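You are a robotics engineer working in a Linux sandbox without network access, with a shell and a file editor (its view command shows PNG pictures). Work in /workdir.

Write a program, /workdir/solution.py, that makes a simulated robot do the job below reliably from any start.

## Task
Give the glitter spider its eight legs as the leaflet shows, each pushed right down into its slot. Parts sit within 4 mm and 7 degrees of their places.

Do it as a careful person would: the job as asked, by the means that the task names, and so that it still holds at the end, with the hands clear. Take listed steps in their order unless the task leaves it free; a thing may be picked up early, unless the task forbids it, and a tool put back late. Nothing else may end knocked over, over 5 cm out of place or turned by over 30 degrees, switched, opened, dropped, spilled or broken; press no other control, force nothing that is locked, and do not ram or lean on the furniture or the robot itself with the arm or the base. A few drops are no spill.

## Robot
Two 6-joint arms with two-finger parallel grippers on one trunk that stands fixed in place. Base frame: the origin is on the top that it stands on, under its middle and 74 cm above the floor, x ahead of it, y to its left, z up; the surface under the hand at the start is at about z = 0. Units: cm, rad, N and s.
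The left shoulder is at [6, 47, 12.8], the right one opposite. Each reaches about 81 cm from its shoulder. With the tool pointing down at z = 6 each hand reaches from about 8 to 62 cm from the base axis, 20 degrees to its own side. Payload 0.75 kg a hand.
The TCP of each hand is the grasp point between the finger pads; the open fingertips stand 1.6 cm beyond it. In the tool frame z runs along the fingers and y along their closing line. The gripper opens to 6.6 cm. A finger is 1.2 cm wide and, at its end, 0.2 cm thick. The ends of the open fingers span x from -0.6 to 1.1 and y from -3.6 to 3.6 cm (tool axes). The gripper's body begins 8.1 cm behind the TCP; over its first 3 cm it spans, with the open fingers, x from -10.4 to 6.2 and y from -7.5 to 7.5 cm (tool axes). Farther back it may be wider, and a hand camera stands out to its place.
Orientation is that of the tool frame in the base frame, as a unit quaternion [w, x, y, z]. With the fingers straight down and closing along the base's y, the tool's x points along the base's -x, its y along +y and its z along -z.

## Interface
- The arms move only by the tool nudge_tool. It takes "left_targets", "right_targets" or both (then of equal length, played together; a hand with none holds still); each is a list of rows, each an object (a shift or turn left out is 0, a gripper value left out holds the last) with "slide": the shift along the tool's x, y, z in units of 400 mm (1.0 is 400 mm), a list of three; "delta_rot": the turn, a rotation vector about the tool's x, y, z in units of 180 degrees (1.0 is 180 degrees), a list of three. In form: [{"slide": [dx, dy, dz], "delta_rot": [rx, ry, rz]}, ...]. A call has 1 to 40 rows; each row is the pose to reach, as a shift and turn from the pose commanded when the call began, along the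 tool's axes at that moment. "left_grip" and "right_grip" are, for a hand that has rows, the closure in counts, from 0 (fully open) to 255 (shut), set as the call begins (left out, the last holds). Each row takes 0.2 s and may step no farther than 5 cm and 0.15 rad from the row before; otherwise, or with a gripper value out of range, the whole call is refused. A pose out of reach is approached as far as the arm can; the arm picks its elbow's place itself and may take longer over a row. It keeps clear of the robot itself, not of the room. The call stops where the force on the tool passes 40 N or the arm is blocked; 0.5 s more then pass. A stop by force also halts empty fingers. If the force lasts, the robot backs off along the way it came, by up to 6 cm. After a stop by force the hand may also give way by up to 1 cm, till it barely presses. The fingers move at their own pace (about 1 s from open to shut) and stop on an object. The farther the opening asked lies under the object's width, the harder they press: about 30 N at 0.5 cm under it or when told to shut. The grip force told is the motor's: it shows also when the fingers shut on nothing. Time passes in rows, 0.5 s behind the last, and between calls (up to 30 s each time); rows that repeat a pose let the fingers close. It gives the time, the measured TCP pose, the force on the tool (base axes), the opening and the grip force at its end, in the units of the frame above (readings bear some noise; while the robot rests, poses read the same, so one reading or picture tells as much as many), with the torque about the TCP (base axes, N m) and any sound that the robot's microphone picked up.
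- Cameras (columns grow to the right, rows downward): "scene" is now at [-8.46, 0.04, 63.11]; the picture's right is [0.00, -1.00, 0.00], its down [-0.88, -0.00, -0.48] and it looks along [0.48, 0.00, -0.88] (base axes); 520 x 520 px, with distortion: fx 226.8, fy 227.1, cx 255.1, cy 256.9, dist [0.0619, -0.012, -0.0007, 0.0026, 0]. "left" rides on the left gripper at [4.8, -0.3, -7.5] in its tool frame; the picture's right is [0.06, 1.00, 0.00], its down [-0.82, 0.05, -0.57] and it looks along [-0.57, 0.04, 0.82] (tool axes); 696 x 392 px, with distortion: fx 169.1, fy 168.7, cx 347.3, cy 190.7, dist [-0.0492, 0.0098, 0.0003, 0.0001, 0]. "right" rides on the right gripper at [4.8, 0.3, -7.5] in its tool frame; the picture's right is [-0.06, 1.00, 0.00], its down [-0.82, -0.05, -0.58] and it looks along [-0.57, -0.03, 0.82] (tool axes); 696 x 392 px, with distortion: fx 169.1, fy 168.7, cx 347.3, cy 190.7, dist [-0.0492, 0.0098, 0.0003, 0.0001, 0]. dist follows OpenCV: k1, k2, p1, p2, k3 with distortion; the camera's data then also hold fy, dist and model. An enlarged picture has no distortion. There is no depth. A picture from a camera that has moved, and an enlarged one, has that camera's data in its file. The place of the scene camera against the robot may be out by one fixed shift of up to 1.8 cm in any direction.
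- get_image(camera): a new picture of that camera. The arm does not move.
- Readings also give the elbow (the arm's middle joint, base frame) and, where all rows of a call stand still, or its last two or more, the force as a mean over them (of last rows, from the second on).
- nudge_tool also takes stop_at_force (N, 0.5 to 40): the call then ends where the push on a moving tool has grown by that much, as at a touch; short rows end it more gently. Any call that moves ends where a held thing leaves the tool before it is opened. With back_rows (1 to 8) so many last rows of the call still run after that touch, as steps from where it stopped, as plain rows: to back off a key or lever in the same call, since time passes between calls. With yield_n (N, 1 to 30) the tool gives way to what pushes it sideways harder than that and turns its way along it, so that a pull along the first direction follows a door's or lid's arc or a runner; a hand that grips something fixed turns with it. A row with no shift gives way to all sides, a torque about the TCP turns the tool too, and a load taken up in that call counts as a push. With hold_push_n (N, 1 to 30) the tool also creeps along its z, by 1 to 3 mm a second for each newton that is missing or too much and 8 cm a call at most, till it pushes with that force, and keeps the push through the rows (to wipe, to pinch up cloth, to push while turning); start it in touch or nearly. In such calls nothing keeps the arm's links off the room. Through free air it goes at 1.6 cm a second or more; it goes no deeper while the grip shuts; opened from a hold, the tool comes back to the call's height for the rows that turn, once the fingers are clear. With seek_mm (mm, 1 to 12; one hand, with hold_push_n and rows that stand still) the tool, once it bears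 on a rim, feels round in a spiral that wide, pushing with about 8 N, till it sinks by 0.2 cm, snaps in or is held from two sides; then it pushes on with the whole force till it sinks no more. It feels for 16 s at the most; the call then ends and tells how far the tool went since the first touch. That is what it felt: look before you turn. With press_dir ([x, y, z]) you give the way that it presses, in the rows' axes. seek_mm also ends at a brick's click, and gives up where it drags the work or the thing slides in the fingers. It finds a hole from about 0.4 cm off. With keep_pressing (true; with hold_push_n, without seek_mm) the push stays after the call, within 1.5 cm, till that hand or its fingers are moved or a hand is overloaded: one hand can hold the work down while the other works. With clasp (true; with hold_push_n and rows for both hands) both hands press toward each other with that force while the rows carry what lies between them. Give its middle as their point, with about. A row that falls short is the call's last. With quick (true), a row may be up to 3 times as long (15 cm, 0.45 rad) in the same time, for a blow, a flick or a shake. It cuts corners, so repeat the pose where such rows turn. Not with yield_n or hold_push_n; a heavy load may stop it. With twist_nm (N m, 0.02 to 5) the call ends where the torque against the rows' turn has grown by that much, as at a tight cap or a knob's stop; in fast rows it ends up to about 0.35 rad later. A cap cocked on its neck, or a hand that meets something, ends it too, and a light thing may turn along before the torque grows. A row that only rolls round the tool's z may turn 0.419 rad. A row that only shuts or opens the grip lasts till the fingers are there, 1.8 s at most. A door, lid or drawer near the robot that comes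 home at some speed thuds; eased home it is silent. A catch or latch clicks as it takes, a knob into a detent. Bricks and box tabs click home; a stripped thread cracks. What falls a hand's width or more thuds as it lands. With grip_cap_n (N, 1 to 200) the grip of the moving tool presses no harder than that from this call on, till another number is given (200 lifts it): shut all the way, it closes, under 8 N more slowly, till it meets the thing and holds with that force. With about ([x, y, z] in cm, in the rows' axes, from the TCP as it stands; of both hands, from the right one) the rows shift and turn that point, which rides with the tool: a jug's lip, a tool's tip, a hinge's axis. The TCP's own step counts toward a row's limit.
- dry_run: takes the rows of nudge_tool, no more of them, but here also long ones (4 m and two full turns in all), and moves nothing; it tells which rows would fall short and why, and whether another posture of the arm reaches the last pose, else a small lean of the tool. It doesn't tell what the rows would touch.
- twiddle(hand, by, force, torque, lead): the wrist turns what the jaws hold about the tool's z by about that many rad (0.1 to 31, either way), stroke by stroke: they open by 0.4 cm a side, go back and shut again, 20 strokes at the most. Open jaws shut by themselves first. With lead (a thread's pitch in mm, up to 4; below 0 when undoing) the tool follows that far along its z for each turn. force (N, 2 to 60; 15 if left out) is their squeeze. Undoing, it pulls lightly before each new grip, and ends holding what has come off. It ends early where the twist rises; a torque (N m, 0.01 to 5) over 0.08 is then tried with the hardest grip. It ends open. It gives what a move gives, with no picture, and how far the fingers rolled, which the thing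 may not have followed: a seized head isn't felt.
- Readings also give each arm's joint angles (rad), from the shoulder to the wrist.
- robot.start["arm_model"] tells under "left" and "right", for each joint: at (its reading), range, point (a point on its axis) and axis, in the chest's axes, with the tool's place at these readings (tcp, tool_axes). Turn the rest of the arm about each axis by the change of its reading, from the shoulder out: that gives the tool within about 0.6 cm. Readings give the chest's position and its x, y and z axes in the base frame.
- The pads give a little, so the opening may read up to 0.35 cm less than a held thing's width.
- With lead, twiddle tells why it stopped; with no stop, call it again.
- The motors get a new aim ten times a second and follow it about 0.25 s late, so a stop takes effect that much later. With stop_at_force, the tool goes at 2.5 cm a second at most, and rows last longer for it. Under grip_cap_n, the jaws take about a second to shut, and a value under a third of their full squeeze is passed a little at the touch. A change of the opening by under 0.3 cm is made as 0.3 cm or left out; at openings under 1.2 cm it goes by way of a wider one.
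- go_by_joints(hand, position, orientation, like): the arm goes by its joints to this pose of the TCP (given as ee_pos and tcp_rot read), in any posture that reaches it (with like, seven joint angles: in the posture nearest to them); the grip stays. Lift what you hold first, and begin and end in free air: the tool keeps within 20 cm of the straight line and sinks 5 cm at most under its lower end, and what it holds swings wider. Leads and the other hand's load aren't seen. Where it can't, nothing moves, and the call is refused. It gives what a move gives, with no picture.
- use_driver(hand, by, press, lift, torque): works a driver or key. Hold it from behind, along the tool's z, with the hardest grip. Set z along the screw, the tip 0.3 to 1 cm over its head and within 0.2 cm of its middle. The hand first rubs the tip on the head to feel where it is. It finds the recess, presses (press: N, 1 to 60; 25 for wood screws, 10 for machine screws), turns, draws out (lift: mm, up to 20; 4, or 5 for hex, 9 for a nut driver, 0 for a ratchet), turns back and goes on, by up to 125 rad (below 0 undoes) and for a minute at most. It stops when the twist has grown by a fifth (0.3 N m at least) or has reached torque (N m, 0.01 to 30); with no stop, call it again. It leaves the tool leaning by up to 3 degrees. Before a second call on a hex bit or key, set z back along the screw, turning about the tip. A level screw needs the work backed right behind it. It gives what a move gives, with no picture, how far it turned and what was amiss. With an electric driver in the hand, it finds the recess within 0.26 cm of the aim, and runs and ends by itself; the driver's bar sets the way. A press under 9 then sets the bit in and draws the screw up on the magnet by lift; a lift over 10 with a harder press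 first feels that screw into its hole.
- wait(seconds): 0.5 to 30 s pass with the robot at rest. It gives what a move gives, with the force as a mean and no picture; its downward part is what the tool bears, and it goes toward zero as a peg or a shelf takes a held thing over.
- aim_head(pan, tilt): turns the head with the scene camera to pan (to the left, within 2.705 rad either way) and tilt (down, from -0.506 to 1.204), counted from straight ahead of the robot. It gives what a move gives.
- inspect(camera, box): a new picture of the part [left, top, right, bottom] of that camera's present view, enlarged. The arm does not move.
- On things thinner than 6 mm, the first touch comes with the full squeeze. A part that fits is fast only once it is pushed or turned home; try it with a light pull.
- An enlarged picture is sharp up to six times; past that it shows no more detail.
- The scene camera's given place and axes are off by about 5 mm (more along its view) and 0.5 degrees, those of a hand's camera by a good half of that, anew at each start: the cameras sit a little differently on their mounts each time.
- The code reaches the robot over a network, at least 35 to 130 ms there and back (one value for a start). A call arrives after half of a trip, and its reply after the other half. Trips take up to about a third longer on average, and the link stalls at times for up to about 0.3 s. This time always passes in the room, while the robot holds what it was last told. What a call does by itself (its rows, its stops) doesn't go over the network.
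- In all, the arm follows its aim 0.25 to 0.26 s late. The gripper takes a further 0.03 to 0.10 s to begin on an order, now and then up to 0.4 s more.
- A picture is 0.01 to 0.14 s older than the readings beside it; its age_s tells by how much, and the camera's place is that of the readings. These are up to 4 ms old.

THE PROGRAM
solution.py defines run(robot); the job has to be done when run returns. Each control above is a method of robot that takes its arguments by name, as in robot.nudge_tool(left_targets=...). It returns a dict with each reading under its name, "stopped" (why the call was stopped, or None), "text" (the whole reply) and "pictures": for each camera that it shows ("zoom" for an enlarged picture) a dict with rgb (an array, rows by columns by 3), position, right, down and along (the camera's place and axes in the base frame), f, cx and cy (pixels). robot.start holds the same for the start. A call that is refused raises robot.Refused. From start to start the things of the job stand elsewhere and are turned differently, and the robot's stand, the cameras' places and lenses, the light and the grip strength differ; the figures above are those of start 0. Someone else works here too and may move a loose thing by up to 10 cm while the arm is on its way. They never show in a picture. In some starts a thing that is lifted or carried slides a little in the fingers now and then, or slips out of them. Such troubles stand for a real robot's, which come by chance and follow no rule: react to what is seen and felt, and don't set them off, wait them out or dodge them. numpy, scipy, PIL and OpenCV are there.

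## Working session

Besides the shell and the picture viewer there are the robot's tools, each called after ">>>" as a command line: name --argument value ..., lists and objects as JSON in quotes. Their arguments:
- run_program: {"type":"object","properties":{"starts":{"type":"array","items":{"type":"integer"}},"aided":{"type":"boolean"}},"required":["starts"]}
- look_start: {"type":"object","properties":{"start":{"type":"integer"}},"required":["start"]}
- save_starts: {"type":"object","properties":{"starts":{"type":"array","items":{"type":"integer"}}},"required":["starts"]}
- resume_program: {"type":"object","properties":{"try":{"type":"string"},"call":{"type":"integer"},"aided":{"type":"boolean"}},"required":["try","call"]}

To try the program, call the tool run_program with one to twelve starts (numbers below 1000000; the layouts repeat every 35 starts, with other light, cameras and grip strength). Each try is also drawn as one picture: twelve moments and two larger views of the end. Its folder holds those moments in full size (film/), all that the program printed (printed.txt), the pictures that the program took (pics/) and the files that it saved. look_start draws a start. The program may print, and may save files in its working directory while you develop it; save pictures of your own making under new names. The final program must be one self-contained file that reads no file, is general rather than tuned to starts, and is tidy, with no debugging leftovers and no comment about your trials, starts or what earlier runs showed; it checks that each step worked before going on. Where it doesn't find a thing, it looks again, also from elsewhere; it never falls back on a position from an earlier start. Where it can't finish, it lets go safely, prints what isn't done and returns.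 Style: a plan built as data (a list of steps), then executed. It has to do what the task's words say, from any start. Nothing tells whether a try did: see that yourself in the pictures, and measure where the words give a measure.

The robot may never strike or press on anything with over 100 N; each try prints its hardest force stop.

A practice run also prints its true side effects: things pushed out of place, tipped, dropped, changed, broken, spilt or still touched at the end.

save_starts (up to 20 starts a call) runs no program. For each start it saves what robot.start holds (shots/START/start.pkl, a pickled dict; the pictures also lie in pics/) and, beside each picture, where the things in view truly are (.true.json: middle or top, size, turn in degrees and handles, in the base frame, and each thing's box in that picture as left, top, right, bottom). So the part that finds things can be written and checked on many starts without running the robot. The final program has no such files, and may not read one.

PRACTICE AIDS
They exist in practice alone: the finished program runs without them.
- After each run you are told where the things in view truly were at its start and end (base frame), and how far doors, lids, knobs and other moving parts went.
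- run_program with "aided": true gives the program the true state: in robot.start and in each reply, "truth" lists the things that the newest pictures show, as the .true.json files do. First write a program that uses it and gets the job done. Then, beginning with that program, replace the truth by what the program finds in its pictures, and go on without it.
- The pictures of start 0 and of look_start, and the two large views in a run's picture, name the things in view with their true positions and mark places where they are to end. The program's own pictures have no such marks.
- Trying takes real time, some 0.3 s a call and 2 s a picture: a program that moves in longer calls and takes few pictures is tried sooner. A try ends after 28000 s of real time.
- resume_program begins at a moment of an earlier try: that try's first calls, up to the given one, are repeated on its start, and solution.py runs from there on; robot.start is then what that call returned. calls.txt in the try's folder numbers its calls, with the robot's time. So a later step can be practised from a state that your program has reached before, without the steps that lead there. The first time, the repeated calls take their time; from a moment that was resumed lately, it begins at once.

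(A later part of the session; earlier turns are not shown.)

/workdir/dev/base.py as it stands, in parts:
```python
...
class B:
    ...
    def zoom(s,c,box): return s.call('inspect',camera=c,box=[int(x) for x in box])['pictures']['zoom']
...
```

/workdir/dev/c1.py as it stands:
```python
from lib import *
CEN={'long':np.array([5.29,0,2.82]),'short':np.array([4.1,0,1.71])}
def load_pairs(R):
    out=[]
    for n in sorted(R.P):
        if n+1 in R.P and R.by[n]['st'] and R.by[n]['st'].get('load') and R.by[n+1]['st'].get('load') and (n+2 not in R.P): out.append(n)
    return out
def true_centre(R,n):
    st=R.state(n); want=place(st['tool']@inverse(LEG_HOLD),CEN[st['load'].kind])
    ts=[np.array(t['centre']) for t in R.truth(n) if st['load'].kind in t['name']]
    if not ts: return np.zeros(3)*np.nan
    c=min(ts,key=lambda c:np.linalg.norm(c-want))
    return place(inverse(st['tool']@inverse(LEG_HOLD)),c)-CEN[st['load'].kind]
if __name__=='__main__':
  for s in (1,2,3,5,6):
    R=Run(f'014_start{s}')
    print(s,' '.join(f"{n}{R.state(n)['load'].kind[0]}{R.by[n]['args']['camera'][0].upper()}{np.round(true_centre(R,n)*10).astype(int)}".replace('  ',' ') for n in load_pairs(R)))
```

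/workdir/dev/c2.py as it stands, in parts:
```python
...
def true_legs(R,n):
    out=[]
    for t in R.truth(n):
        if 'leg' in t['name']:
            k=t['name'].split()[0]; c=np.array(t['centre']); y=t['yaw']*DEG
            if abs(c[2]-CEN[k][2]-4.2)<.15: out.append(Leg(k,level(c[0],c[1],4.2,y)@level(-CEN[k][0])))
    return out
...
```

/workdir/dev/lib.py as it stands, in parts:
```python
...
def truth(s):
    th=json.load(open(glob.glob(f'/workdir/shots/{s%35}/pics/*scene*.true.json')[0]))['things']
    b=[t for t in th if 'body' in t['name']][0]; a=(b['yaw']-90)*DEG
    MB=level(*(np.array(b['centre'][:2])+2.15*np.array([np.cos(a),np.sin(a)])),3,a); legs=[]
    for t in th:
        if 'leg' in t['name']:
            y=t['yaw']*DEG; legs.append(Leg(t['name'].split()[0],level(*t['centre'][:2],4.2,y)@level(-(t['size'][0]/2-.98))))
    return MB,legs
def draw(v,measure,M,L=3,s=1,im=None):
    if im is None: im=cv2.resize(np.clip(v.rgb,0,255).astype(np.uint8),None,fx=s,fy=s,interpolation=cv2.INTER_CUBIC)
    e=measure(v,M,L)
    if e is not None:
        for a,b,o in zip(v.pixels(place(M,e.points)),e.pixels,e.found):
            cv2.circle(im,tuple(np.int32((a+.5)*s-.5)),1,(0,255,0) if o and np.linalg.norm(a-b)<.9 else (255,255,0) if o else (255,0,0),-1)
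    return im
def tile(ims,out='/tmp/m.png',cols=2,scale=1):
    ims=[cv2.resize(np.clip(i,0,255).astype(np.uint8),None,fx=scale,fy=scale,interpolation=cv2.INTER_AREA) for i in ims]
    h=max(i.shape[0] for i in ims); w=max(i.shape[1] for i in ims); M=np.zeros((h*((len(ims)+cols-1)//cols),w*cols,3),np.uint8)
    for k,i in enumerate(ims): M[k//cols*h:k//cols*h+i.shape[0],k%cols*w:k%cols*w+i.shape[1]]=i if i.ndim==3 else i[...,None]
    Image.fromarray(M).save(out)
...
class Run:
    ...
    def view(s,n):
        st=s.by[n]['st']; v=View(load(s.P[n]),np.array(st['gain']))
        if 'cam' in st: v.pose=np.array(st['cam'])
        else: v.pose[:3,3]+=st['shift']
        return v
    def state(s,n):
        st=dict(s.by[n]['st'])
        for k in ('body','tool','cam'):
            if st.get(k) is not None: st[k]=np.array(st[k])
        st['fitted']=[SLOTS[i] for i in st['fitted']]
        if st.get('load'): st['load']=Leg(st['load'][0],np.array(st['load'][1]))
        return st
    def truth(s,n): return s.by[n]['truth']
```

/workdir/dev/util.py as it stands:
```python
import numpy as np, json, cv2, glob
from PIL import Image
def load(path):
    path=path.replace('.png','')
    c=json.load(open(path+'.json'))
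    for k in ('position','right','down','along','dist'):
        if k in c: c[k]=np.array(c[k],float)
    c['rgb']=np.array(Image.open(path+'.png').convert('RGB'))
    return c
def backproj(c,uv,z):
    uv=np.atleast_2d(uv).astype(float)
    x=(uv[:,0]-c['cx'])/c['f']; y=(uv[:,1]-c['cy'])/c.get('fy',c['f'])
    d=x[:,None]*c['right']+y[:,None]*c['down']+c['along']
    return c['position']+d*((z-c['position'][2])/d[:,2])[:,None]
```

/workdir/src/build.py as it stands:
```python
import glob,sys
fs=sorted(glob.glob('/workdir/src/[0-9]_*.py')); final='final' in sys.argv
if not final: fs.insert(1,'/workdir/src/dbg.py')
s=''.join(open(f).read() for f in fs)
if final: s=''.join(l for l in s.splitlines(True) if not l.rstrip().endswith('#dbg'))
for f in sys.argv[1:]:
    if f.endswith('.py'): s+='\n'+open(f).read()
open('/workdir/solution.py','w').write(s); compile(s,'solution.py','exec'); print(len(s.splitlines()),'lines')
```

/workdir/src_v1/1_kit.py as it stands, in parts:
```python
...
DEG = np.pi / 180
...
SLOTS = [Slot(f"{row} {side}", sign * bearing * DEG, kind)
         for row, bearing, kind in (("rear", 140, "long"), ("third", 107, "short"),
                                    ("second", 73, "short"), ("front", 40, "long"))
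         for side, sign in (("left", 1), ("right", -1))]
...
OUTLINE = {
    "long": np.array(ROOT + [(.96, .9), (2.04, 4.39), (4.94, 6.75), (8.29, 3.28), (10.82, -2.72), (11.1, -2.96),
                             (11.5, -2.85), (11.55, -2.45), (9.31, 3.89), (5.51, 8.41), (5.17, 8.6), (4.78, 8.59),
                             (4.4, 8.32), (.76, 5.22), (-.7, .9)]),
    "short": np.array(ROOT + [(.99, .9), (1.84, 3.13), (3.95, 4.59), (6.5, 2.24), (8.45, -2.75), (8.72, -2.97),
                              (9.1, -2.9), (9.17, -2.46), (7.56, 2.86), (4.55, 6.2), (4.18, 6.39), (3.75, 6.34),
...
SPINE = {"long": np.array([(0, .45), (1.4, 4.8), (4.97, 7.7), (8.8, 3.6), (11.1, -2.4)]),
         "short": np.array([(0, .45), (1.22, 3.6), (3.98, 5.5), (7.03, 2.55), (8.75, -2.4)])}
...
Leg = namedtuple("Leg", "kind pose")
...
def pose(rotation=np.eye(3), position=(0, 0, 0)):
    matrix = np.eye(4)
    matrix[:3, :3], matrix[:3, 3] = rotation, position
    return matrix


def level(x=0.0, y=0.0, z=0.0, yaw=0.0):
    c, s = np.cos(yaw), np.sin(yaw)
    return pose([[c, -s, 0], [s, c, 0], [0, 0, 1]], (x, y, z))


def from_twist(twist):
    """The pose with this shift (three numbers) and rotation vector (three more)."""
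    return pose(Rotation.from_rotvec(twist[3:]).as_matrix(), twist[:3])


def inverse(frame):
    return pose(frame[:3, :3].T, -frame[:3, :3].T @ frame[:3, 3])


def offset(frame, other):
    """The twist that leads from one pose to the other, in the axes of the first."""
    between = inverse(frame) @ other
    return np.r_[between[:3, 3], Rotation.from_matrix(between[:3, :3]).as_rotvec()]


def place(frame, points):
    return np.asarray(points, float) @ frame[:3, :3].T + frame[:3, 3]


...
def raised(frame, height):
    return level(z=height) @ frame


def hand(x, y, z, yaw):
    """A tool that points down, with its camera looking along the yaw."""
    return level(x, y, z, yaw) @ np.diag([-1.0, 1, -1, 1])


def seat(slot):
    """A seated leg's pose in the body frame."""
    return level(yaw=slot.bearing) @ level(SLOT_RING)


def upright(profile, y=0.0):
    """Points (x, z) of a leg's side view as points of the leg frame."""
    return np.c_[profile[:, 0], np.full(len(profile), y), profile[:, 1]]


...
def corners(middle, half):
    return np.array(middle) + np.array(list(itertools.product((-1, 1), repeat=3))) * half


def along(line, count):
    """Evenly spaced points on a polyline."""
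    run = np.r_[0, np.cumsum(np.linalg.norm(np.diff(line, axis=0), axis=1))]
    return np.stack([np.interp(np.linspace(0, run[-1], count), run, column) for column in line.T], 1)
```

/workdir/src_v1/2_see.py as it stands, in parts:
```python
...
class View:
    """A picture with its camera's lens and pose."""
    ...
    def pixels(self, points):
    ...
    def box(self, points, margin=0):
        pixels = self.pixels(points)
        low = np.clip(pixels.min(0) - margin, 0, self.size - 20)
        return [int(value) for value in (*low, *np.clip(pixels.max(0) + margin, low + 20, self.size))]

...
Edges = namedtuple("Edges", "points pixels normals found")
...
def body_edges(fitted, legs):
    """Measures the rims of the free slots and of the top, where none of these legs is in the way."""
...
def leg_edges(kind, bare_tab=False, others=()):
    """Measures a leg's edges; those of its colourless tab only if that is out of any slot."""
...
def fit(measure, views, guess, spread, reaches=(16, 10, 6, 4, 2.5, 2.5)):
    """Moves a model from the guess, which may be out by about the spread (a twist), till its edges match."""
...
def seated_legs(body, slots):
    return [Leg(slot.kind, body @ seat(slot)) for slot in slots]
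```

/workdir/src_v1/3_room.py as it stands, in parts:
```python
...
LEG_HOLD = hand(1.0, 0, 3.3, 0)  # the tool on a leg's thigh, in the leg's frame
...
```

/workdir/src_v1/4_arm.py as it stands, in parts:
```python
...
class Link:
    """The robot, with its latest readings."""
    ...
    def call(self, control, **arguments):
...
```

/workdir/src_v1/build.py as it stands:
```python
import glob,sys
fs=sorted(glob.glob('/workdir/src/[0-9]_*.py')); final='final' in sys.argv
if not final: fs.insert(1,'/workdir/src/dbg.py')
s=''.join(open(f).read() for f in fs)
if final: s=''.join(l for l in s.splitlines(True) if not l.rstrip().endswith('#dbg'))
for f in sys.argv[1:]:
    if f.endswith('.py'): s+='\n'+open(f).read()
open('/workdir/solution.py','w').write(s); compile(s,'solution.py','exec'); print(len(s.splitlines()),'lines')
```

```bash
cd /workdir/dev && cat > c3.py <<'E'
from lib import *
from c2 import *
def rack_edges(legs):
    ms=[leg_edges(l.kind) for l in legs]
    def measure(view,frame,reach):
        es=[(l,m(view,frame@l.pose,reach)) for l,m in zip(legs,ms)]
        es=[(l,e) for l,e in es if e is not None]
        if not es: return None
        return Edges(np.concatenate([place(l.pose,e.points) for l,e in es]),*[np.concatenate([e[i] for l,e in es]) for i in (1,2,3)])
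    return measure
ims=[]
for s,n in ((1,78),(1,88),(1,254),(5,75),(5,240),(6,73),(3,74)):
    R=Run(f'014_start{s}'); st=R.state(n); v=R.view(n)
    guess=raised(st['tool'],-8.5)@inverse(LEG_HOLD)
    Ls=sorted(true_legs(R,n),key=lambda L:np.linalg.norm(L.pose[:2,3]-guess[:2,3]))
    Ls=[L for L in Ls if np.linalg.norm(L.pose[:2,3]-guess[:2,3])<14]
    F=Ls[0].pose; rel=[Leg(L.kind,inverse(F)@L.pose) for L in Ls]
    best=None
    for dy in (-1.2,-.6,0,.6,1.2):
      for dx in (-.5,0,.5):
        f=fit(rack_edges(rel),[v],F@level(dx,dy),(1,1,.5,.1,.1,.1),(16,10,6,4,2.5,2.5))
        if best is None or f.count>best.count: best=f
    print(s,n,len(Ls),best.count,round(best.share,2),offset(F,best.pose)*U)
    if n in (78,75): ims.append(draw(v,rack_edges(rel),best.pose,s=1.5))
tile(ims,'/tmp/m.png',1,1)
E
python3 c3.py
```

```text
1 78 4 278 0.4 [-7.76  2.2   2.59  0.44  0.4  -0.12]
1 88 4 294 0.43 [-7.81  2.31  2.56  0.43  0.41 -0.25]
1 254 3 141 0.35 [-6.63  3.1   1.87  0.35  0.18 -0.15]
5 75 4 270 0.39 [ 3.57 -2.34  1.13 -0.24  0.04  0.26]
5 240 2 118 0.47 [ 10.59  -6.39 -10.08  -3.53  -2.42  -2.17]
6 73 3 260 0.56 [-1.62  0.9   1.05 -0.44 -0.05 -0.01]
3 74 4 320 0.47 [-1.29 -0.32  2.56 -0.84  0.24 -0.04]
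```

View /tmp/m.png

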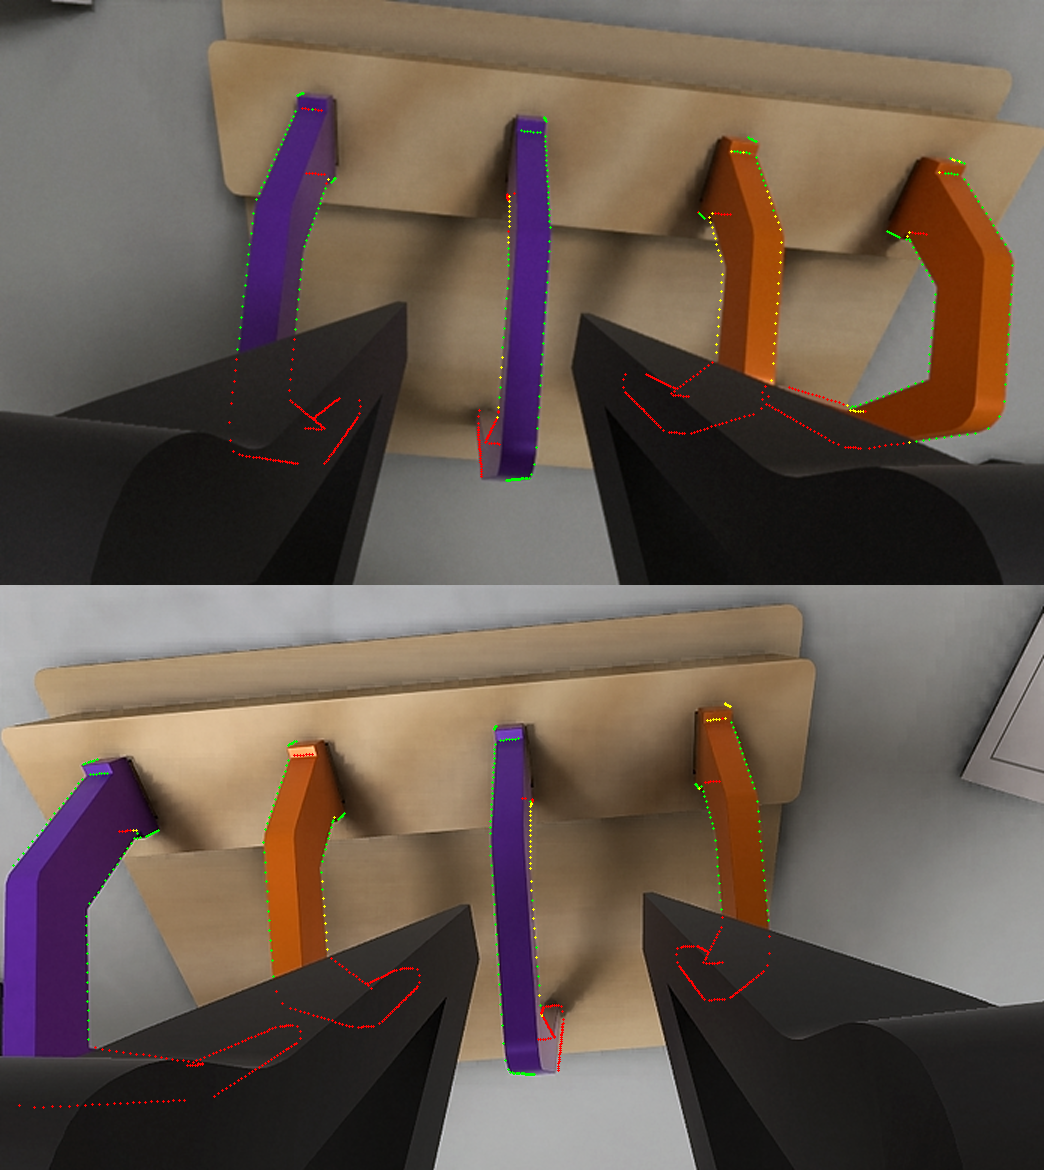

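```bash
cd /workdir
for s in 1 2 3 5 6; do echo "-- $s"; grep -B1 "seat " runs/014_start$s/dbg.txt | grep "sight body" | cut -c1-80; done; awk -F'[][]' '$2>=210 && $2<=229' runs/014_start5/dbg.txt | cut -c1-100;  awk -F'[][]' '$2>=218 && $2<=244' runs/014_start1/dbg.txt | cut -c1-100
```

```text
-- 1
[132] sight body 1 248 0.83 [-0.1  0.4 -0.1 -0.2 -0.1  0.1]
[184] sight body 1 253 0.96 [-0.4 -0.3 -0.2 -0.1  0.1 -0. ]
[292] sight body 1 177 0.92 [-1.9 -1.9 -0.9 -0.4 -0.2 -1.5]
[378] sight body 1 128 0.83 [-0.4  0.1 -0.3 -0.   0.1  0. ]
[483] sight body 1 45 0.56 [ 0.1 -2.3 -0.3 -0.2 -0.  -1.9]
-- 2
[117] sight body 1 243 0.81 [ 0.1 -0.2 -0.2 -0.2 -0.1 -0.1]
[169] sight body 1 237 0.9 [ 0.1 -0.  -0.2 -0.1  0.1 -0.1]
-- 3
[115] sight body 1 286 0.95 [-0.8 -0.4  0.1  0.2 -0.2  0.1]
[170] sight body 1 213 0.81 [-0.3 -1.   0.1  0.7 -0.1 -0.1]
[220] sight body 1 217 0.95 [-2.9  7.9 -0.2  0.2 -0.1  4.8]
[295] sight body 1 128 0.84 [-0.6 -4.9 -0.4 -0.1 -0.9 -2.5]
[345] sight body 1 142 0.92 [-0.9  5.2 -0.3  0.3  0.   3.5]
[452] sight body 1 45 0.6 [-0.3  4.4 -0.2 -0.2  0.5  3. ]
-- 5
[126] sight body 1 261 0.91 [-0.2  0.3 -0.6 -0.1 -0.   0.5]
[178] sight body 1 200 0.76 [-0.4 -0.1  0.1  0.6  0.6 -0. ]
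[229] sight body 1 218 0.96 [-2.4  7.9 -0.1  0.2 -0.1  4.4]
-- 6
[115] sight body 1 235 0.79 [ 0.   0.1 -0.1  0.  -0.3 -0. ]
[215] sight body 1 191 0.84 [ 0.2  2.3 -0.2  0.5 -0.3  1.1]
[303] sight body 1 125 0.78 [-0.8 -2.2 -0.4 -0.2 -0.4 -1.4]
[353] sight body 1 123 0.81 [-0.1  3.7 -0.8  0.3 -0.2  2.4]
[210] sight body 0.2 215 0.93 [ 0.2 -0.4  0.2 -0.1 -0.1  0.1]
[210]   hover [-0.2  0.4 39.   0.3  0.2  0. ]
[211]   hover [ 0.1  0.3 34.9  0.2  0.5  0. ]
[212]   hover [-0.7  0.  32.1  0.1  0.7  0. ]
[213]   hover [-1.3 -0.4 29.3  0.   0.8 -0. ]
[214]   hover [ 0.3  0.3 24.   0.1  0.7  0. ]
[214]   enter [ 0.3  0.3 24.   0.1  0.7  0. ] 0.0
[215]   enter [-0.3  0.1 21.   0.1  0.8 -0.1] -0.1
[216]   enter [-0.5  0.3 16.9  0.1  1.  -0.1] -1.2
[217]   enter [-0.8  0.2 15.5 -0.   1.  -0.2] -0.8
[218]   enter [-0.8  0.1 12.4  0.   1.  -0.2] -1.6
[219]   down [-1.  -0.2  5.1  0.   1.2 -0.2] [ 0.2 -2.   2.6]
[220]   down [-1.5 -0.6  2.5  0.   1.4 -0.2] [ 0.1 -0.4  4.4]
[221]   down [-1.9 -0.6  1.3 -0.1  1.6 -0.1] [-0.2 -0.6 14.2]
[222]   down [-2.1 -0.6  1.2 -0.1  1.7 -0.2] [-1.9  5.3 18.8]
[223]   up [-2.1 -0.6  1.4 -0.1  1.7 -0.2] [-0.4 -0.8  6.7]
[224]   up [-1.4 -0.5  1.4 -0.1  1.6 -0.1] [0.  0.  2.4]
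[229] sight body 1 218 0.96 [-2.4  7.9 -0.1  0.2 -0.1  4.4]
[218] sight load 0.93 184 0.9 [ -1.5  -0.3 -11.2  -0.3  -7.5   0.1] [-2.9  0.5  1.6  0.   2.1  0.1]
[221] sight body 0.2 160 0.68 [ 0.5 -1.1 -0.2  0.4  0.3  0.1]
[221]   hover [-0.7  1.5 38.2 -0.3  0.9 -0. ]
[222]   hover [-0.2 -0.  35.6 -0.5  1.1 -0. ]
[223]   hover [ 3.7  1.4 33.5  0.1  0.2  0.1]
[224]   hover [ 1.5  0.2 28.   0.1  0.1 -0. ]
[225]   hover [-0.8 -1.2 26.3 -0.2  0.5  0. ]
[225]   enter [-0.8 -1.2 26.3 -0.2  0.5  0. ] 0.0
[226]   enter [-1.9 -2.2 24.9 -0.4  0.8  0. ] 1.4
[227]   enter [-1.9 -1.9 22.7 -0.4  0.8  0. ] 1.0
[228]   enter [-0.6 -0.1 17.5 -0.3  0.8 -0.1] 1.5
[229]   enter [-0.8 -0.2 15.7 -0.4  0.9 -0.1] 0.8
[230]   enter [-0.9 -0.2 13.4 -0.4  1.1 -0. ] 2.1
[231]   down [-1.4 -0.2  8.7 -0.4  1.2 -0.1] [-0.7  0.8  4.2]
[232]   down [-1.6 -0.8  6.6 -0.6  1.4  0. ] [ 0.5 -0.2 11.2]
[233]   down [-1.7 -1.   4.7 -0.6  1.5  0. ] [ 0.8 -1.3 14.4]
[234]   down [-1.9 -1.4  3.5 -0.8  1.8  0.1] [-1.4 -2.9 19.9]
[235]   down [-2.7 -1.6  2.5 -0.8  2.2  0.2] [-0.7 -5.3 24. ]
[236]   up [-2.5 -1.4  2.3 -0.7  1.9  0.2] [-0.1 -2.1 10.4]
[237]   up [-1.1 -0.9  2.4 -0.5  1.6  0.3] [0.7 2.1 4.3]
[238]   up [-0.2 -0.6  2.6 -0.4  1.4  0.3] [0.4 2.4 3.6]
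[239]   up [ 0.6 -0.1  2.7 -0.4  1.3  0.3] [1.1 1.8 2.7]
[244] sight body 1 14 0.06 [-12.    6.    4.9  -0.1  -0.2  -9.2]
[244] SETBACK the right hand does not see the body where it was
[244] == add_leg Slot(name='third right', bearing=-1.8675022996339325, kind='short')
```

```bash
cd /workdir && sed -n '222,230p' runs/014_start5/calls.txt; cat > dev/e20.py <<'E'

def run(robot):
    link = Link(robot)
    def body(tag):
        r = link.call("inspect", camera="scene", box=[200, 220, 320, 330])
        print(tag, [(t["centre"], t["yaw"]) for t in r["truth"] if "body" in t["name"]], link.state["left_ee_pos"], link.state["left_width"])
        link.call("inspect", camera="left", box=[200, 60, 500, 230])
    still = [{"slide": [0, 0, 0], "delta_rot": [0, 0, 0]}]
    body("start")
    for w in (1.25, 1.8, 2.3):
        link.call("nudge_tool", left_targets=still, left_grip=int(255 * (1 - w / 6.6)))
        body(w)
    link.call("nudge_tool", left_targets=still, left_grip=int(255 * (1 - 1.8 / 6.6)))
    for k in range(4):
        link.call("nudge_tool", left_targets=[{"slide": [0, 0, -.025 * i / 3], "delta_rot": [0, 0, 0]} for i in (1, 2, 3, 3)])
        body("up")
E
python3 src/build.py dev/e20.py
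```

```text
222 315.1 s nudge_tool
223 316.8 s nudge_tool
224 318.0 s nudge_tool
225 319.2 s nudge_tool
226 320.7 s nudge_tool
227 322.1 s nudge_tool
228 323.5 s nudge_tool
229 323.5 s inspect
230 323.7 s inspect
1155 lines
```

>>> resume_program --try "014_start5" --call 224 --aided true

```text
start 5: the program ran to its end; ended at 328 s after 24 calls; force stops 0; side effects: spider leg6 is still touched; picture: runs/015_start5/film.png
truly, at the start (base frame, cm): spider body middle [32.1, -7.5, 3.4], turned 76.0 degrees; long spider leg middle [26.4, -35.8, 7.0], turned -74.0 degrees; short spider leg middle [31.9, -33.0, 5.9], turned -74.0 degrees; long spider leg middle [38.0, -32.6, 7.0], turned -74.0 degrees; short spider leg middle [43.4, -29.8, 5.9], turned -74.0 degrees; short spider leg middle [24.1, 23.1, 5.9], turned 99.0 degrees; short spider leg middle [30.0, 24.1, 5.9], turned 99.0 degrees; long spider leg middle [35.7, 26.2, 7.0], turned 99.0 degrees; long spider leg middle [41.6, 27.2, 7.0], turned 99.0 degrees; spider fittings board middle [35.0, -33.3, 2.1], turned -74.0 degrees; spider parts board middle [32.7, 25.6, 2.1], turned -81.0 degrees; spider leaflet middle [62.1, -4.3, 13.3], turned -88.0 degrees
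truly, at the end (base frame, cm): spider body middle [20.2, -0.9, 3.4], turned 73.0 degrees; long spider leg middle [26.1, -36.0, 7.0], turned -74.0 degrees; short spider leg middle [31.5, -33.2, 5.9], turned -74.0 degrees; long spider leg middle [17.7, 5.5, 5.8], turned 122.0 degrees; short spider leg middle [43.1, -29.9, 5.9], turned -74.0 degrees; short spider leg middle [22.3, 5.5, 4.7], turned 90.0 degrees; short spider leg middle [29.8, 24.5, 5.9], turned 99.0 degrees; long spider leg middle [14.5, -4.6, 5.8], turned -159.0 degrees; long spider leg middle [41.5, 27.5, 7.0], turned 99.0 degrees; spider parts board middle [32.5, 26.0, 2.1], turned -81.0 degrees; spider fittings board middle [34.7, -33.5, 2.1], turned -74.0 degrees; spider leaflet middle [62.1, -4.3, 13.3], turned -88.0 degrees
start [([20.2, -1.6, 3.4], 68.0)] [22.29, 1.66, 6.1] 0.66
1.25 [([20.2, -1.5, 3.4], 69.0)] [22.52, 1.73, 6.09] 1.26
1.8 [([20.1, -1.4, 3.4], 69.0)] [22.71, 1.79, 6.09] 1.82
2.3 [([20.1, -1.4, 3.4], 70.0)] [22.87, 1.85, 6.09] 2.27
up [([20.1, -1.1, 3.4], 71.0)] [22.53, 2.14, 6.14] 1.75
up [([20.2, -0.9, 3.4], 73.0)] [22.44, 2.37, 6.48] 1.78
up [([20.2, -0.9, 3.4], 73.0)] [22.42, 2.38, 7.25] 1.78
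up [([20.2, -0.9, 3.4], 73.0)] [22.44, 2.36, 8.29] 1.78
```

```bash
cd /workdir/dev && ls ../runs/015_start5/pics | tail -34 | grep png | tr '\n' ' '; python3 - <<'E'
from lib import *
fs=sorted(glob.glob('/workdir/runs/015_start5/pics/*zoom.png'))[-16:]
tile([load(fs[i])['rgb'] for i in (1,5,0,4)],'/tmp/m.png',2,0.9)
E
```

```text
259_zoom.png 260_zoom.png 263_zoom.png 264_zoom.png 266_zoom.png 267_zoom.png 269_zoom.png 270_zoom.png 273_zoom.png 274_zoom.png 276_zoom.png 277_zoom.png 279_zoom.png 280_zoom.png 282_zoom.png 283_zoom.png 
```

View /tmp/m.png

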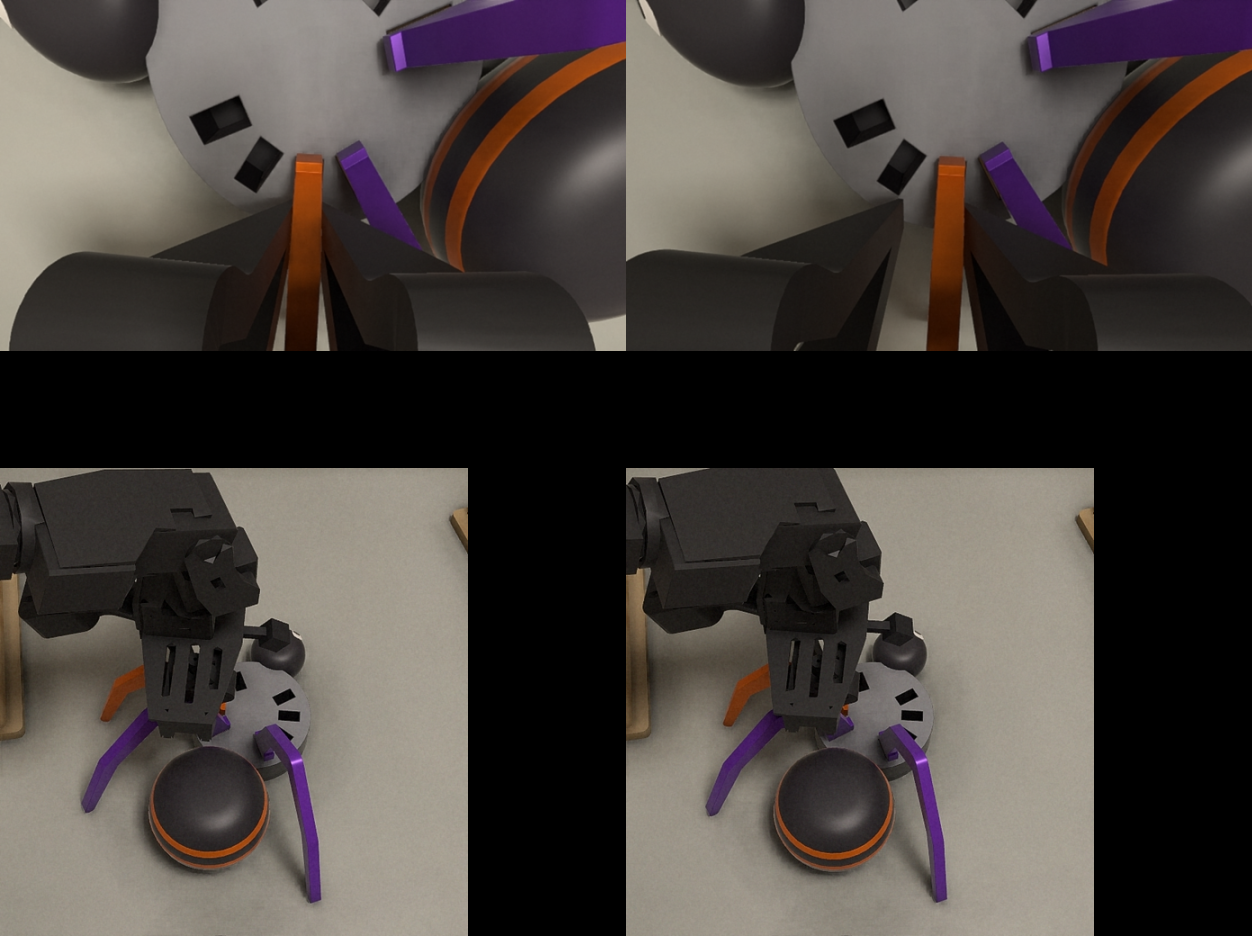

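```bash
cd /workdir; awk -F'[][]' '$2>=114 && $2<=127' runs/014_start5/dbg.txt | cut -c1-100; cat > dev/e21.py <<'E'

def quat(R):
    x, y, z, w = Rotation.from_matrix(R).as_quat()
    return [float(w), float(x), float(y), float(z)]

def run(robot):
    link = Link(robot)
    def body(tag):
        r = link.call("inspect", camera="scene", box=[200, 220, 320, 330])
        print(tag, [(t["centre"], t["yaw"]) for t in r["truth"] if "body" in t["name"] or t["centre"][0] < 20], link.state["right_ee_pos"], link.state["right_wrist_force"])
    still = [{"slide": [0, 0, 0], "delta_rot": [0, 0, 0]}]
    body("start")
    for k in range(4):
        link.call("nudge_tool", right_targets=[{"slide": [0, 0, -.0125 * i / 3], "delta_rot": [0, 0, 0]} for i in (1, 2, 3, 3)])
        body("up")
    for k in range(4):
        link.call("nudge_tool", right_targets=[{"slide": [0, 0, .0125 * i / 3], "delta_rot": [0, 0, 0]} for i in (1, 2, 3, 3)])
    body("down")
    link.call("nudge_tool", right_targets=still, right_grip=180)
    link.call("nudge_tool", right_targets=[{"slide": [0, 0, -.025 * i], "delta_rot": [0, 0, 0]} for i in range(1, 20)])
    link.call("go_by_joints", hand="right", position=[22, -36, 27], orientation=[0, 0, 1, 0])
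    ray = np.array([25, 0, 30]) - np.array([-8.5, 0, 63]); ray /= np.linalg.norm(ray)
    z = np.array([0, -1., 0])
    link.call("nudge_tool", left_targets=still, left_grip=int(255 * (1 - 1.0 / 6.6)))
    for x in (-ray, np.cross(ray, z), ray):
        R = np.c_[x, np.cross(z, x), z]
        try:
            link.call("go_by_joints", hand="left", position=[25, -3, 30], orientation=quat(R))
        except Setback as e:
            print(e); continue
        print(link.state["left_ee_pos"], link.state["left_tcp_rot"], link.state["left_joint angles"], link.state["left_width"])
        v = View(link.call("get_image", camera="scene")["pictures"]["scene"])
        link.call("inspect", camera="scene", box=v.box(corners((25, 1, 30), (6, 8, 6))))
E
python3 src/build.py dev/e21.py
```

```text
[114]   enter [-0.7  0.1 15.2 -0.9 -1.2 -0.3] 2.6
[115]   enter [-0.7 -0.2 12.5 -0.9 -1.1 -0.3] 2.4
[116]   down [-0.3 -0.6  5.7 -0.9 -1.1 -0.4] [-0.1 -1.6  1.9]
[117]   down [-0.1 -0.8  1.6 -1.  -1.2 -0.4] [ 1.1 -2.7  5.3]
[118]   down [ 1.6 -0.9  1.2 -1.2 -1.5 -0.3] [-0.7 -3.4 12.4]
[119]   down [ 2.  -1.4  1.  -1.5 -1.7 -0.3] [-0.8 -7.8 17.9]
[120]   up [ 1.8 -0.8  1.  -1.3 -1.6 -0.3] [-0.8 -4.5  3.9]
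[121]   up [ 1.6 -0.5  1.2 -1.2 -1.5 -0.2] [-0.6 -3.9  1.3]
[126] sight body 1 261 0.91 [-0.2  0.3 -0.6 -0.1 -0.   0.5]
[127] seat rear left 125 0.79 [-0.  -0.3  1.4 -1.3 -0.6 -1.9]
[127] == add_leg Slot(name='rear right', bearing=-2.443460952792061, kind='long')
1172 lines
```

>>> resume_program --try "014_start5" --call 121 --aided true

```text
start 5: the program ran to its end; ended at 209 s after 27 calls; force stops 0; side effects: none; picture: runs/016_start5/film.png
truly, at the start (base frame, cm): spider body middle [32.1, -7.5, 3.4], turned 76.0 degrees; long spider leg middle [26.4, -35.8, 7.0], turned -74.0 degrees; short spider leg middle [31.9, -33.0, 5.9], turned -74.0 degrees; long spider leg middle [38.0, -32.6, 7.0], turned -74.0 degrees; short spider leg middle [43.4, -29.8, 5.9], turned -74.0 degrees; short spider leg middle [24.1, 23.1, 5.9], turned 99.0 degrees; short spider leg middle [30.0, 24.1, 5.9], turned 99.0 degrees; long spider leg middle [35.7, 26.2, 7.0], turned 99.0 degrees; long spider leg middle [41.6, 27.2, 7.0], turned 99.0 degrees; spider fittings board middle [35.0, -33.3, 2.1], turned -74.0 degrees; spider parts board middle [32.7, 25.6, 2.1], turned -81.0 degrees; spider leaflet middle [62.1, -4.3, 13.3], turned -88.0 degrees
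truly, at the end (base frame, cm): spider body middle [20.2, -1.8, 3.4], turned 67.0 degrees; long spider leg middle [26.1, -36.0, 7.0], turned -74.0 degrees; short spider leg middle [31.5, -33.2, 5.9], turned -74.0 degrees; long spider leg middle [18.3, 4.7, 5.8], turned 117.0 degrees; short spider leg middle [43.1, -29.9, 5.9], turned -74.0 degrees; short spider leg middle [24.1, 23.1, 5.9], turned 99.0 degrees; short spider leg middle [30.0, 24.1, 5.9], turned 99.0 degrees; long spider leg middle [35.7, 26.2, 7.0], turned 99.0 degrees; long spider leg middle [41.6, 27.2, 7.0], turned 99.0 degrees; spider fittings board middle [34.7, -33.5, 2.1], turned -74.0 degrees; spider parts board middle [32.7, 25.6, 2.1], turned -81.0 degrees; spider leaflet middle [62.1, -4.3, 13.3], turned -88.0 degrees
start [([20.2, -1.7, 3.4], 68.0), ([18.3, 4.9, 5.8], 118.0)] [20.09, 1.14, 6.51] [-0.9, -3.5, 2.3]
up [([20.2, -1.7, 3.4], 67.0), ([18.2, 4.8, 5.8], 118.0)] [20.08, 1.05, 6.55] [-0.3, -0.7, -1.6]
up [([20.1, -1.9, 3.4], 66.0), ([18.2, 4.7, 6.0], 118.0)] [20.06, 0.94, 6.73] [0.3, -2.1, -2.4]
up [([20.1, -1.9, 3.4], 66.0), ([18.2, 4.7, 6.2], 118.0)] [20.06, 0.95, 6.91] [0.4, 1.6, -1.4]
up [([20.0, -2.1, 3.5], 65.0), ([18.2, 4.5, 6.4], 118.0)] [20.02, 0.78, 7.14] [0.4, 0.0, -5.4]
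down [([20.2, -1.8, 3.4], 67.0), ([18.3, 4.7, 5.9], 118.0)] [20.09, 1.0, 6.62] [0.2, -1.9, 2.2]
[25.26, -2.92, 29.41] [-0.266, -0.271, 0.658, -0.651] [1.0, 0.08, 0.0, 1.923, 2.138, 0.691, 0.079] 1.01
[25.28, -2.94, 29.29] [0.269, 0.268, 0.66, -0.648] [1.004, 0.08, 0.0, 1.925, 2.143, 0.686, -1.485] 1.01
[25.2, -2.94, 29.25] [0.648, 0.658, 0.274, -0.268] [1.004, 0.082, 0.0, 1.925, 2.142, 0.689, -3.06] 1.01
```

```bash
cd /workdir/dev && python3 - <<'E'
from lib import *
fs=sorted(glob.glob('/workdir/runs/016_start5/pics/*zoom.png'))[-3:]
ims=[]
for f in fs:
    p=load(f); v=View(p); im=cv2.resize(np.clip((p['rgb']/255.)**.55*255,0,255).astype(np.uint8),None,fx=1.4,fy=1.4,interpolation=cv2.INTER_CUBIC)
    c=np.array([25.26,-2.93,29.3]); ray=c-v.pose[:3,3]; ray/=np.linalg.norm(ray); e=np.cross(ray,[0,-1,0])
    for a in range(-2,11):
        for b in range(-6,7):
            q=v.pixels(c+a*np.array([0,1,0])+b*e)*1.4
            cv2.circle(im,tuple(np.int32(q)),2 if a==0 or b==0 else 1,(255,0,0) if a==0 or b==0 else (255,255,0),-1)
    ims.append(im); print(im.shape)
tile(ims[:2],'/tmp/m.png',2,1)
E
```

```text
(728, 728, 3)
(728, 728, 3)
(728, 728, 3)
```

View /tmp/m.png

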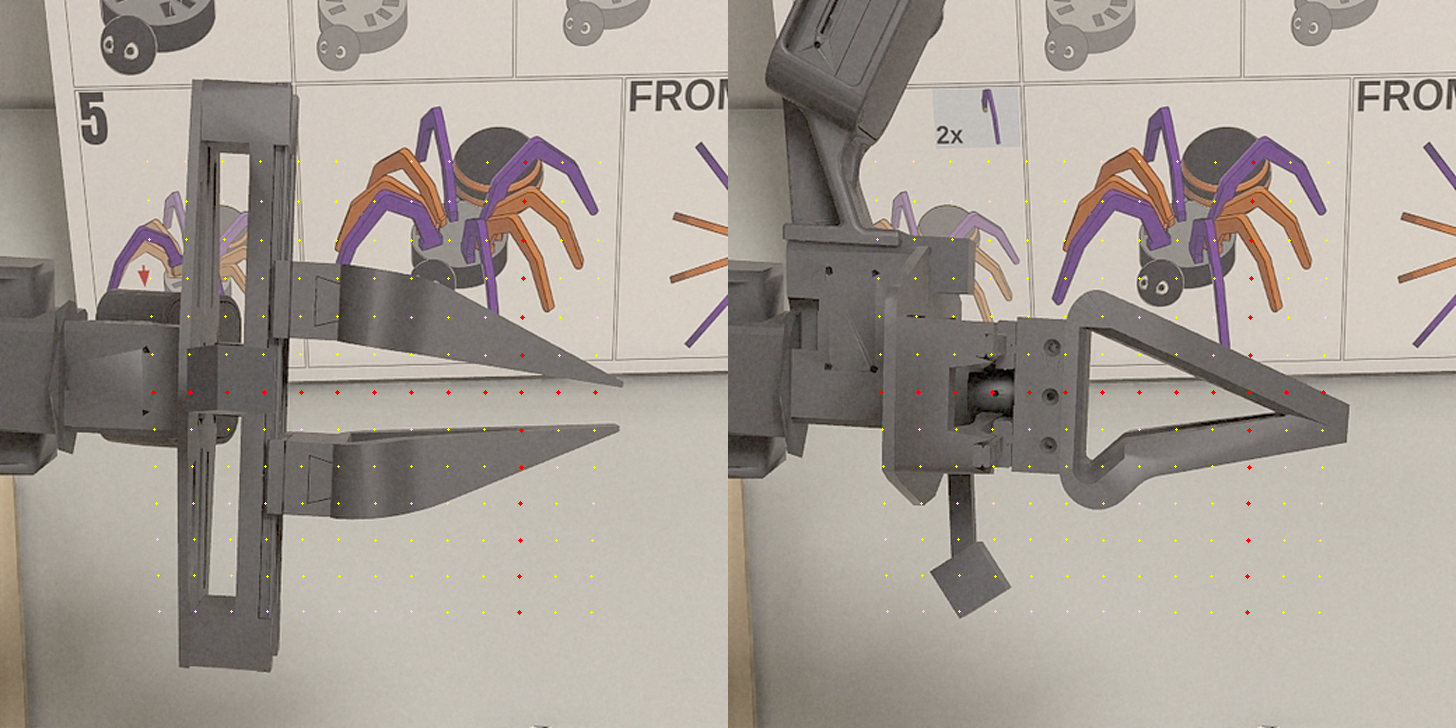

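```bash
cd /workdir
cd dev && cat > c4.py <<'E'
from lib import *
def surf(kind):
    o=OUTLINE[kind]; p=along(np.r_[o,o[:1]],400); p=p[p[:,1]>0]
    return np.r_[upright(p,-.4),upright(p,.4)]
def clear(tool,w,pts):
    q=place(inverse(tool),pts); d=1.6-q[:,2]; dd=np.clip(d,0,6.5)
    g=np.max([(np.abs(q[:,1])-(w/2+.15+.44*dd))*.915,(q[:,0]-(.6+.45*dd))*.91,(-.5-.27*dd-q[:,0])*.965,-d],0)
    # gripper body / rail
    b=np.max([np.abs(q[:,1])-7.7,np.abs(q[:,0]+.3)-3.5,q[:,2]+7.3],0)
    c=np.max([np.abs(q[:,1])-2.5,np.abs(q[:,0]-6.5)-3.5,q[:,2]+6.8],0)
    return np.min([g.min(),b.min(),c.min()])
def hold(x,z,lean): return level(x,0,z)@from_twist((0,0,0,0,lean*DEG,0))@hand(0,0,1.6,0)
if __name__=='__main__':
  for kind,slots in (('short',[2,4]),('long',[6])):
    print(kind)
    sp=along(SPINE[kind][:3],60)
    for s in (6,12,16,20,24,28,32,36,42):
        x,z=sp[s]; row=[]
        for lean in (-20,-10,0,15,30,45):
            cs=[]
            for i in slots:
                pts=np.concatenate([place(inverse(seat(SLOTS[i]))@seat(o),surf(o.kind)) for o in SLOTS[:i+2] if o!=SLOTS[i]])
                cs.append(clear(hold(x,z,lean),.8,pts))
            row.append('/'.join(f'{c:5.2f}' for c in cs))
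        print(f'tip {x:4.2f} {z:4.2f}',' | '.join(row))
E
python3 c4.py
```

```text
short
tip 0.25 1.09 -0.31/-0.17 | -0.54/-0.11 | -0.58/-0.13 | -0.54/-0.09 | -0.38/ 0.03 | -0.10/ 0.26
tip 0.49 1.73 -0.25/ 0.14 | -0.31/ 0.12 | -0.32/ 0.13 | -0.26/ 0.19 | -0.11/ 0.31 |  0.14/ 0.48
tip 0.66 2.15 -0.11/ 0.28 | -0.15/ 0.28 | -0.15/ 0.30 | -0.08/ 0.37 |  0.07/ 0.49 |  0.31/ 0.65
tip 0.82 2.58  0.03/ 0.42 |  0.01/ 0.44 |  0.02/ 0.47 |  0.10/ 0.55 |  0.25/ 0.67 |  0.47/ 0.76
tip 0.99 3.00  0.16/ 0.56 |  0.17/ 0.59 |  0.19/ 0.64 |  0.28/ 0.74 |  0.43/ 0.80 |  0.63/ 0.84
tip 1.15 3.43  0.30/ 0.70 |  0.32/ 0.75 |  0.36/ 0.77 |  0.47/ 0.82 |  0.61/ 0.88 |  0.79/ 0.91
tip 1.44 3.75  0.39/ 0.78 |  0.43/ 0.86 |  0.50/ 0.86 |  0.62/ 0.90 |  0.79/ 0.94 |  0.88/ 0.98
tip 1.82 4.01  0.43/ 0.83 |  0.51/ 0.94 |  0.60/ 1.00 |  0.76/ 0.94 |  0.88/ 1.02 |  0.94/ 1.08
tip 2.38 4.40  0.50/ 0.99 |  0.62/ 1.13 |  0.79/ 1.21 |  1.00/ 1.16 |  1.21/ 1.17 |  1.14/ 1.29
long
tip 0.29 1.34 -2.09 | -0.47 | -0.08 | -0.04 |  0.07 |  0.26
tip 0.57 2.23 -1.46 |  0.17 |  0.28 |  0.33 |  0.44 |  0.58
tip 0.76 2.82 -0.97 |  0.49 |  0.52 |  0.58 |  0.68 |  0.73
tip 0.95 3.41 -0.54 |  0.70 |  0.73 |  0.77 |  0.81 |  0.83
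tip 1.14 4.00 -0.09 |  0.79 |  0.83 |  0.87 |  0.91 |  0.93
tip 1.33 4.59  0.39 |  0.89 |  0.93 |  0.97 |  1.02 |  1.07
tip 1.71 5.05  0.75 |  0.99 |  1.02 |  1.15 |  1.21 |  1.24
tip 2.20 5.45  1.11 |  1.17 |  1.18 |  1.32 |  1.40 |  1.44
tip 2.92 6.03  1.48 |  1.44 |  1.40 |  1.57 |  1.69 |  1.74
```

```bash
cd /workdir; tail -12 runs/014_start1/dbg.txt | cut -c1-120; cd dev; python3 - <<'E'
from lib import *
ims=[]
for r,n in (('014_start1',491),('014_start3',493)):
    R=Run(r); st=R.state(n); v=R.view(n)
    im=draw(v,body_edges(st['fitted'],lambda f:seated_legs(f,st['fitted'])),st['body'],s=1.25); ims.append(im)
tile(ims,'/tmp/m.png',2,1)
E
```

```text
[483] sight body 1 45 0.56 [ 0.1 -2.3 -0.3 -0.2 -0.  -1.9]
[484] seat front right 97 0.96 [-0.   0.1  0.4  0.1  0.2  2.1]
[484] == check
[490] scene body 0.77 67 0.85
[490] survey [ 22.1   1.4 120.1] true [22.1  2. ] 120 shift [ 0.1  0.2 -0. ] s(23,26,95) t=878
[491] seat rear left 170 0.87 [ 0.2 -0.   2.   0.4  0.5  2.5]
[491] seat rear right 145 0.72 [ 0.  -0.1  2.1  0.1  0.2  1.4]
[491] seat third left 74 0.54 [ 0.  -0.   0.5 -0.2 -0.2  2.3]
[491] seat third right 52 0.42 [ -0.   -0.  -13.4  -1.4   0.1  -3.8]
[491] seat second right 23 0.15 [-0.  -0.1 -4.6  0.5 -0.2 -6.5]
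[491] seat front left 151 0.86 [ 0.  -0.   1.8  0.1  0.5  1.6]
[491] seat front right 178 0.95 [ 0.2  0.1  3.4 -0.2  0.5  2.3]
```

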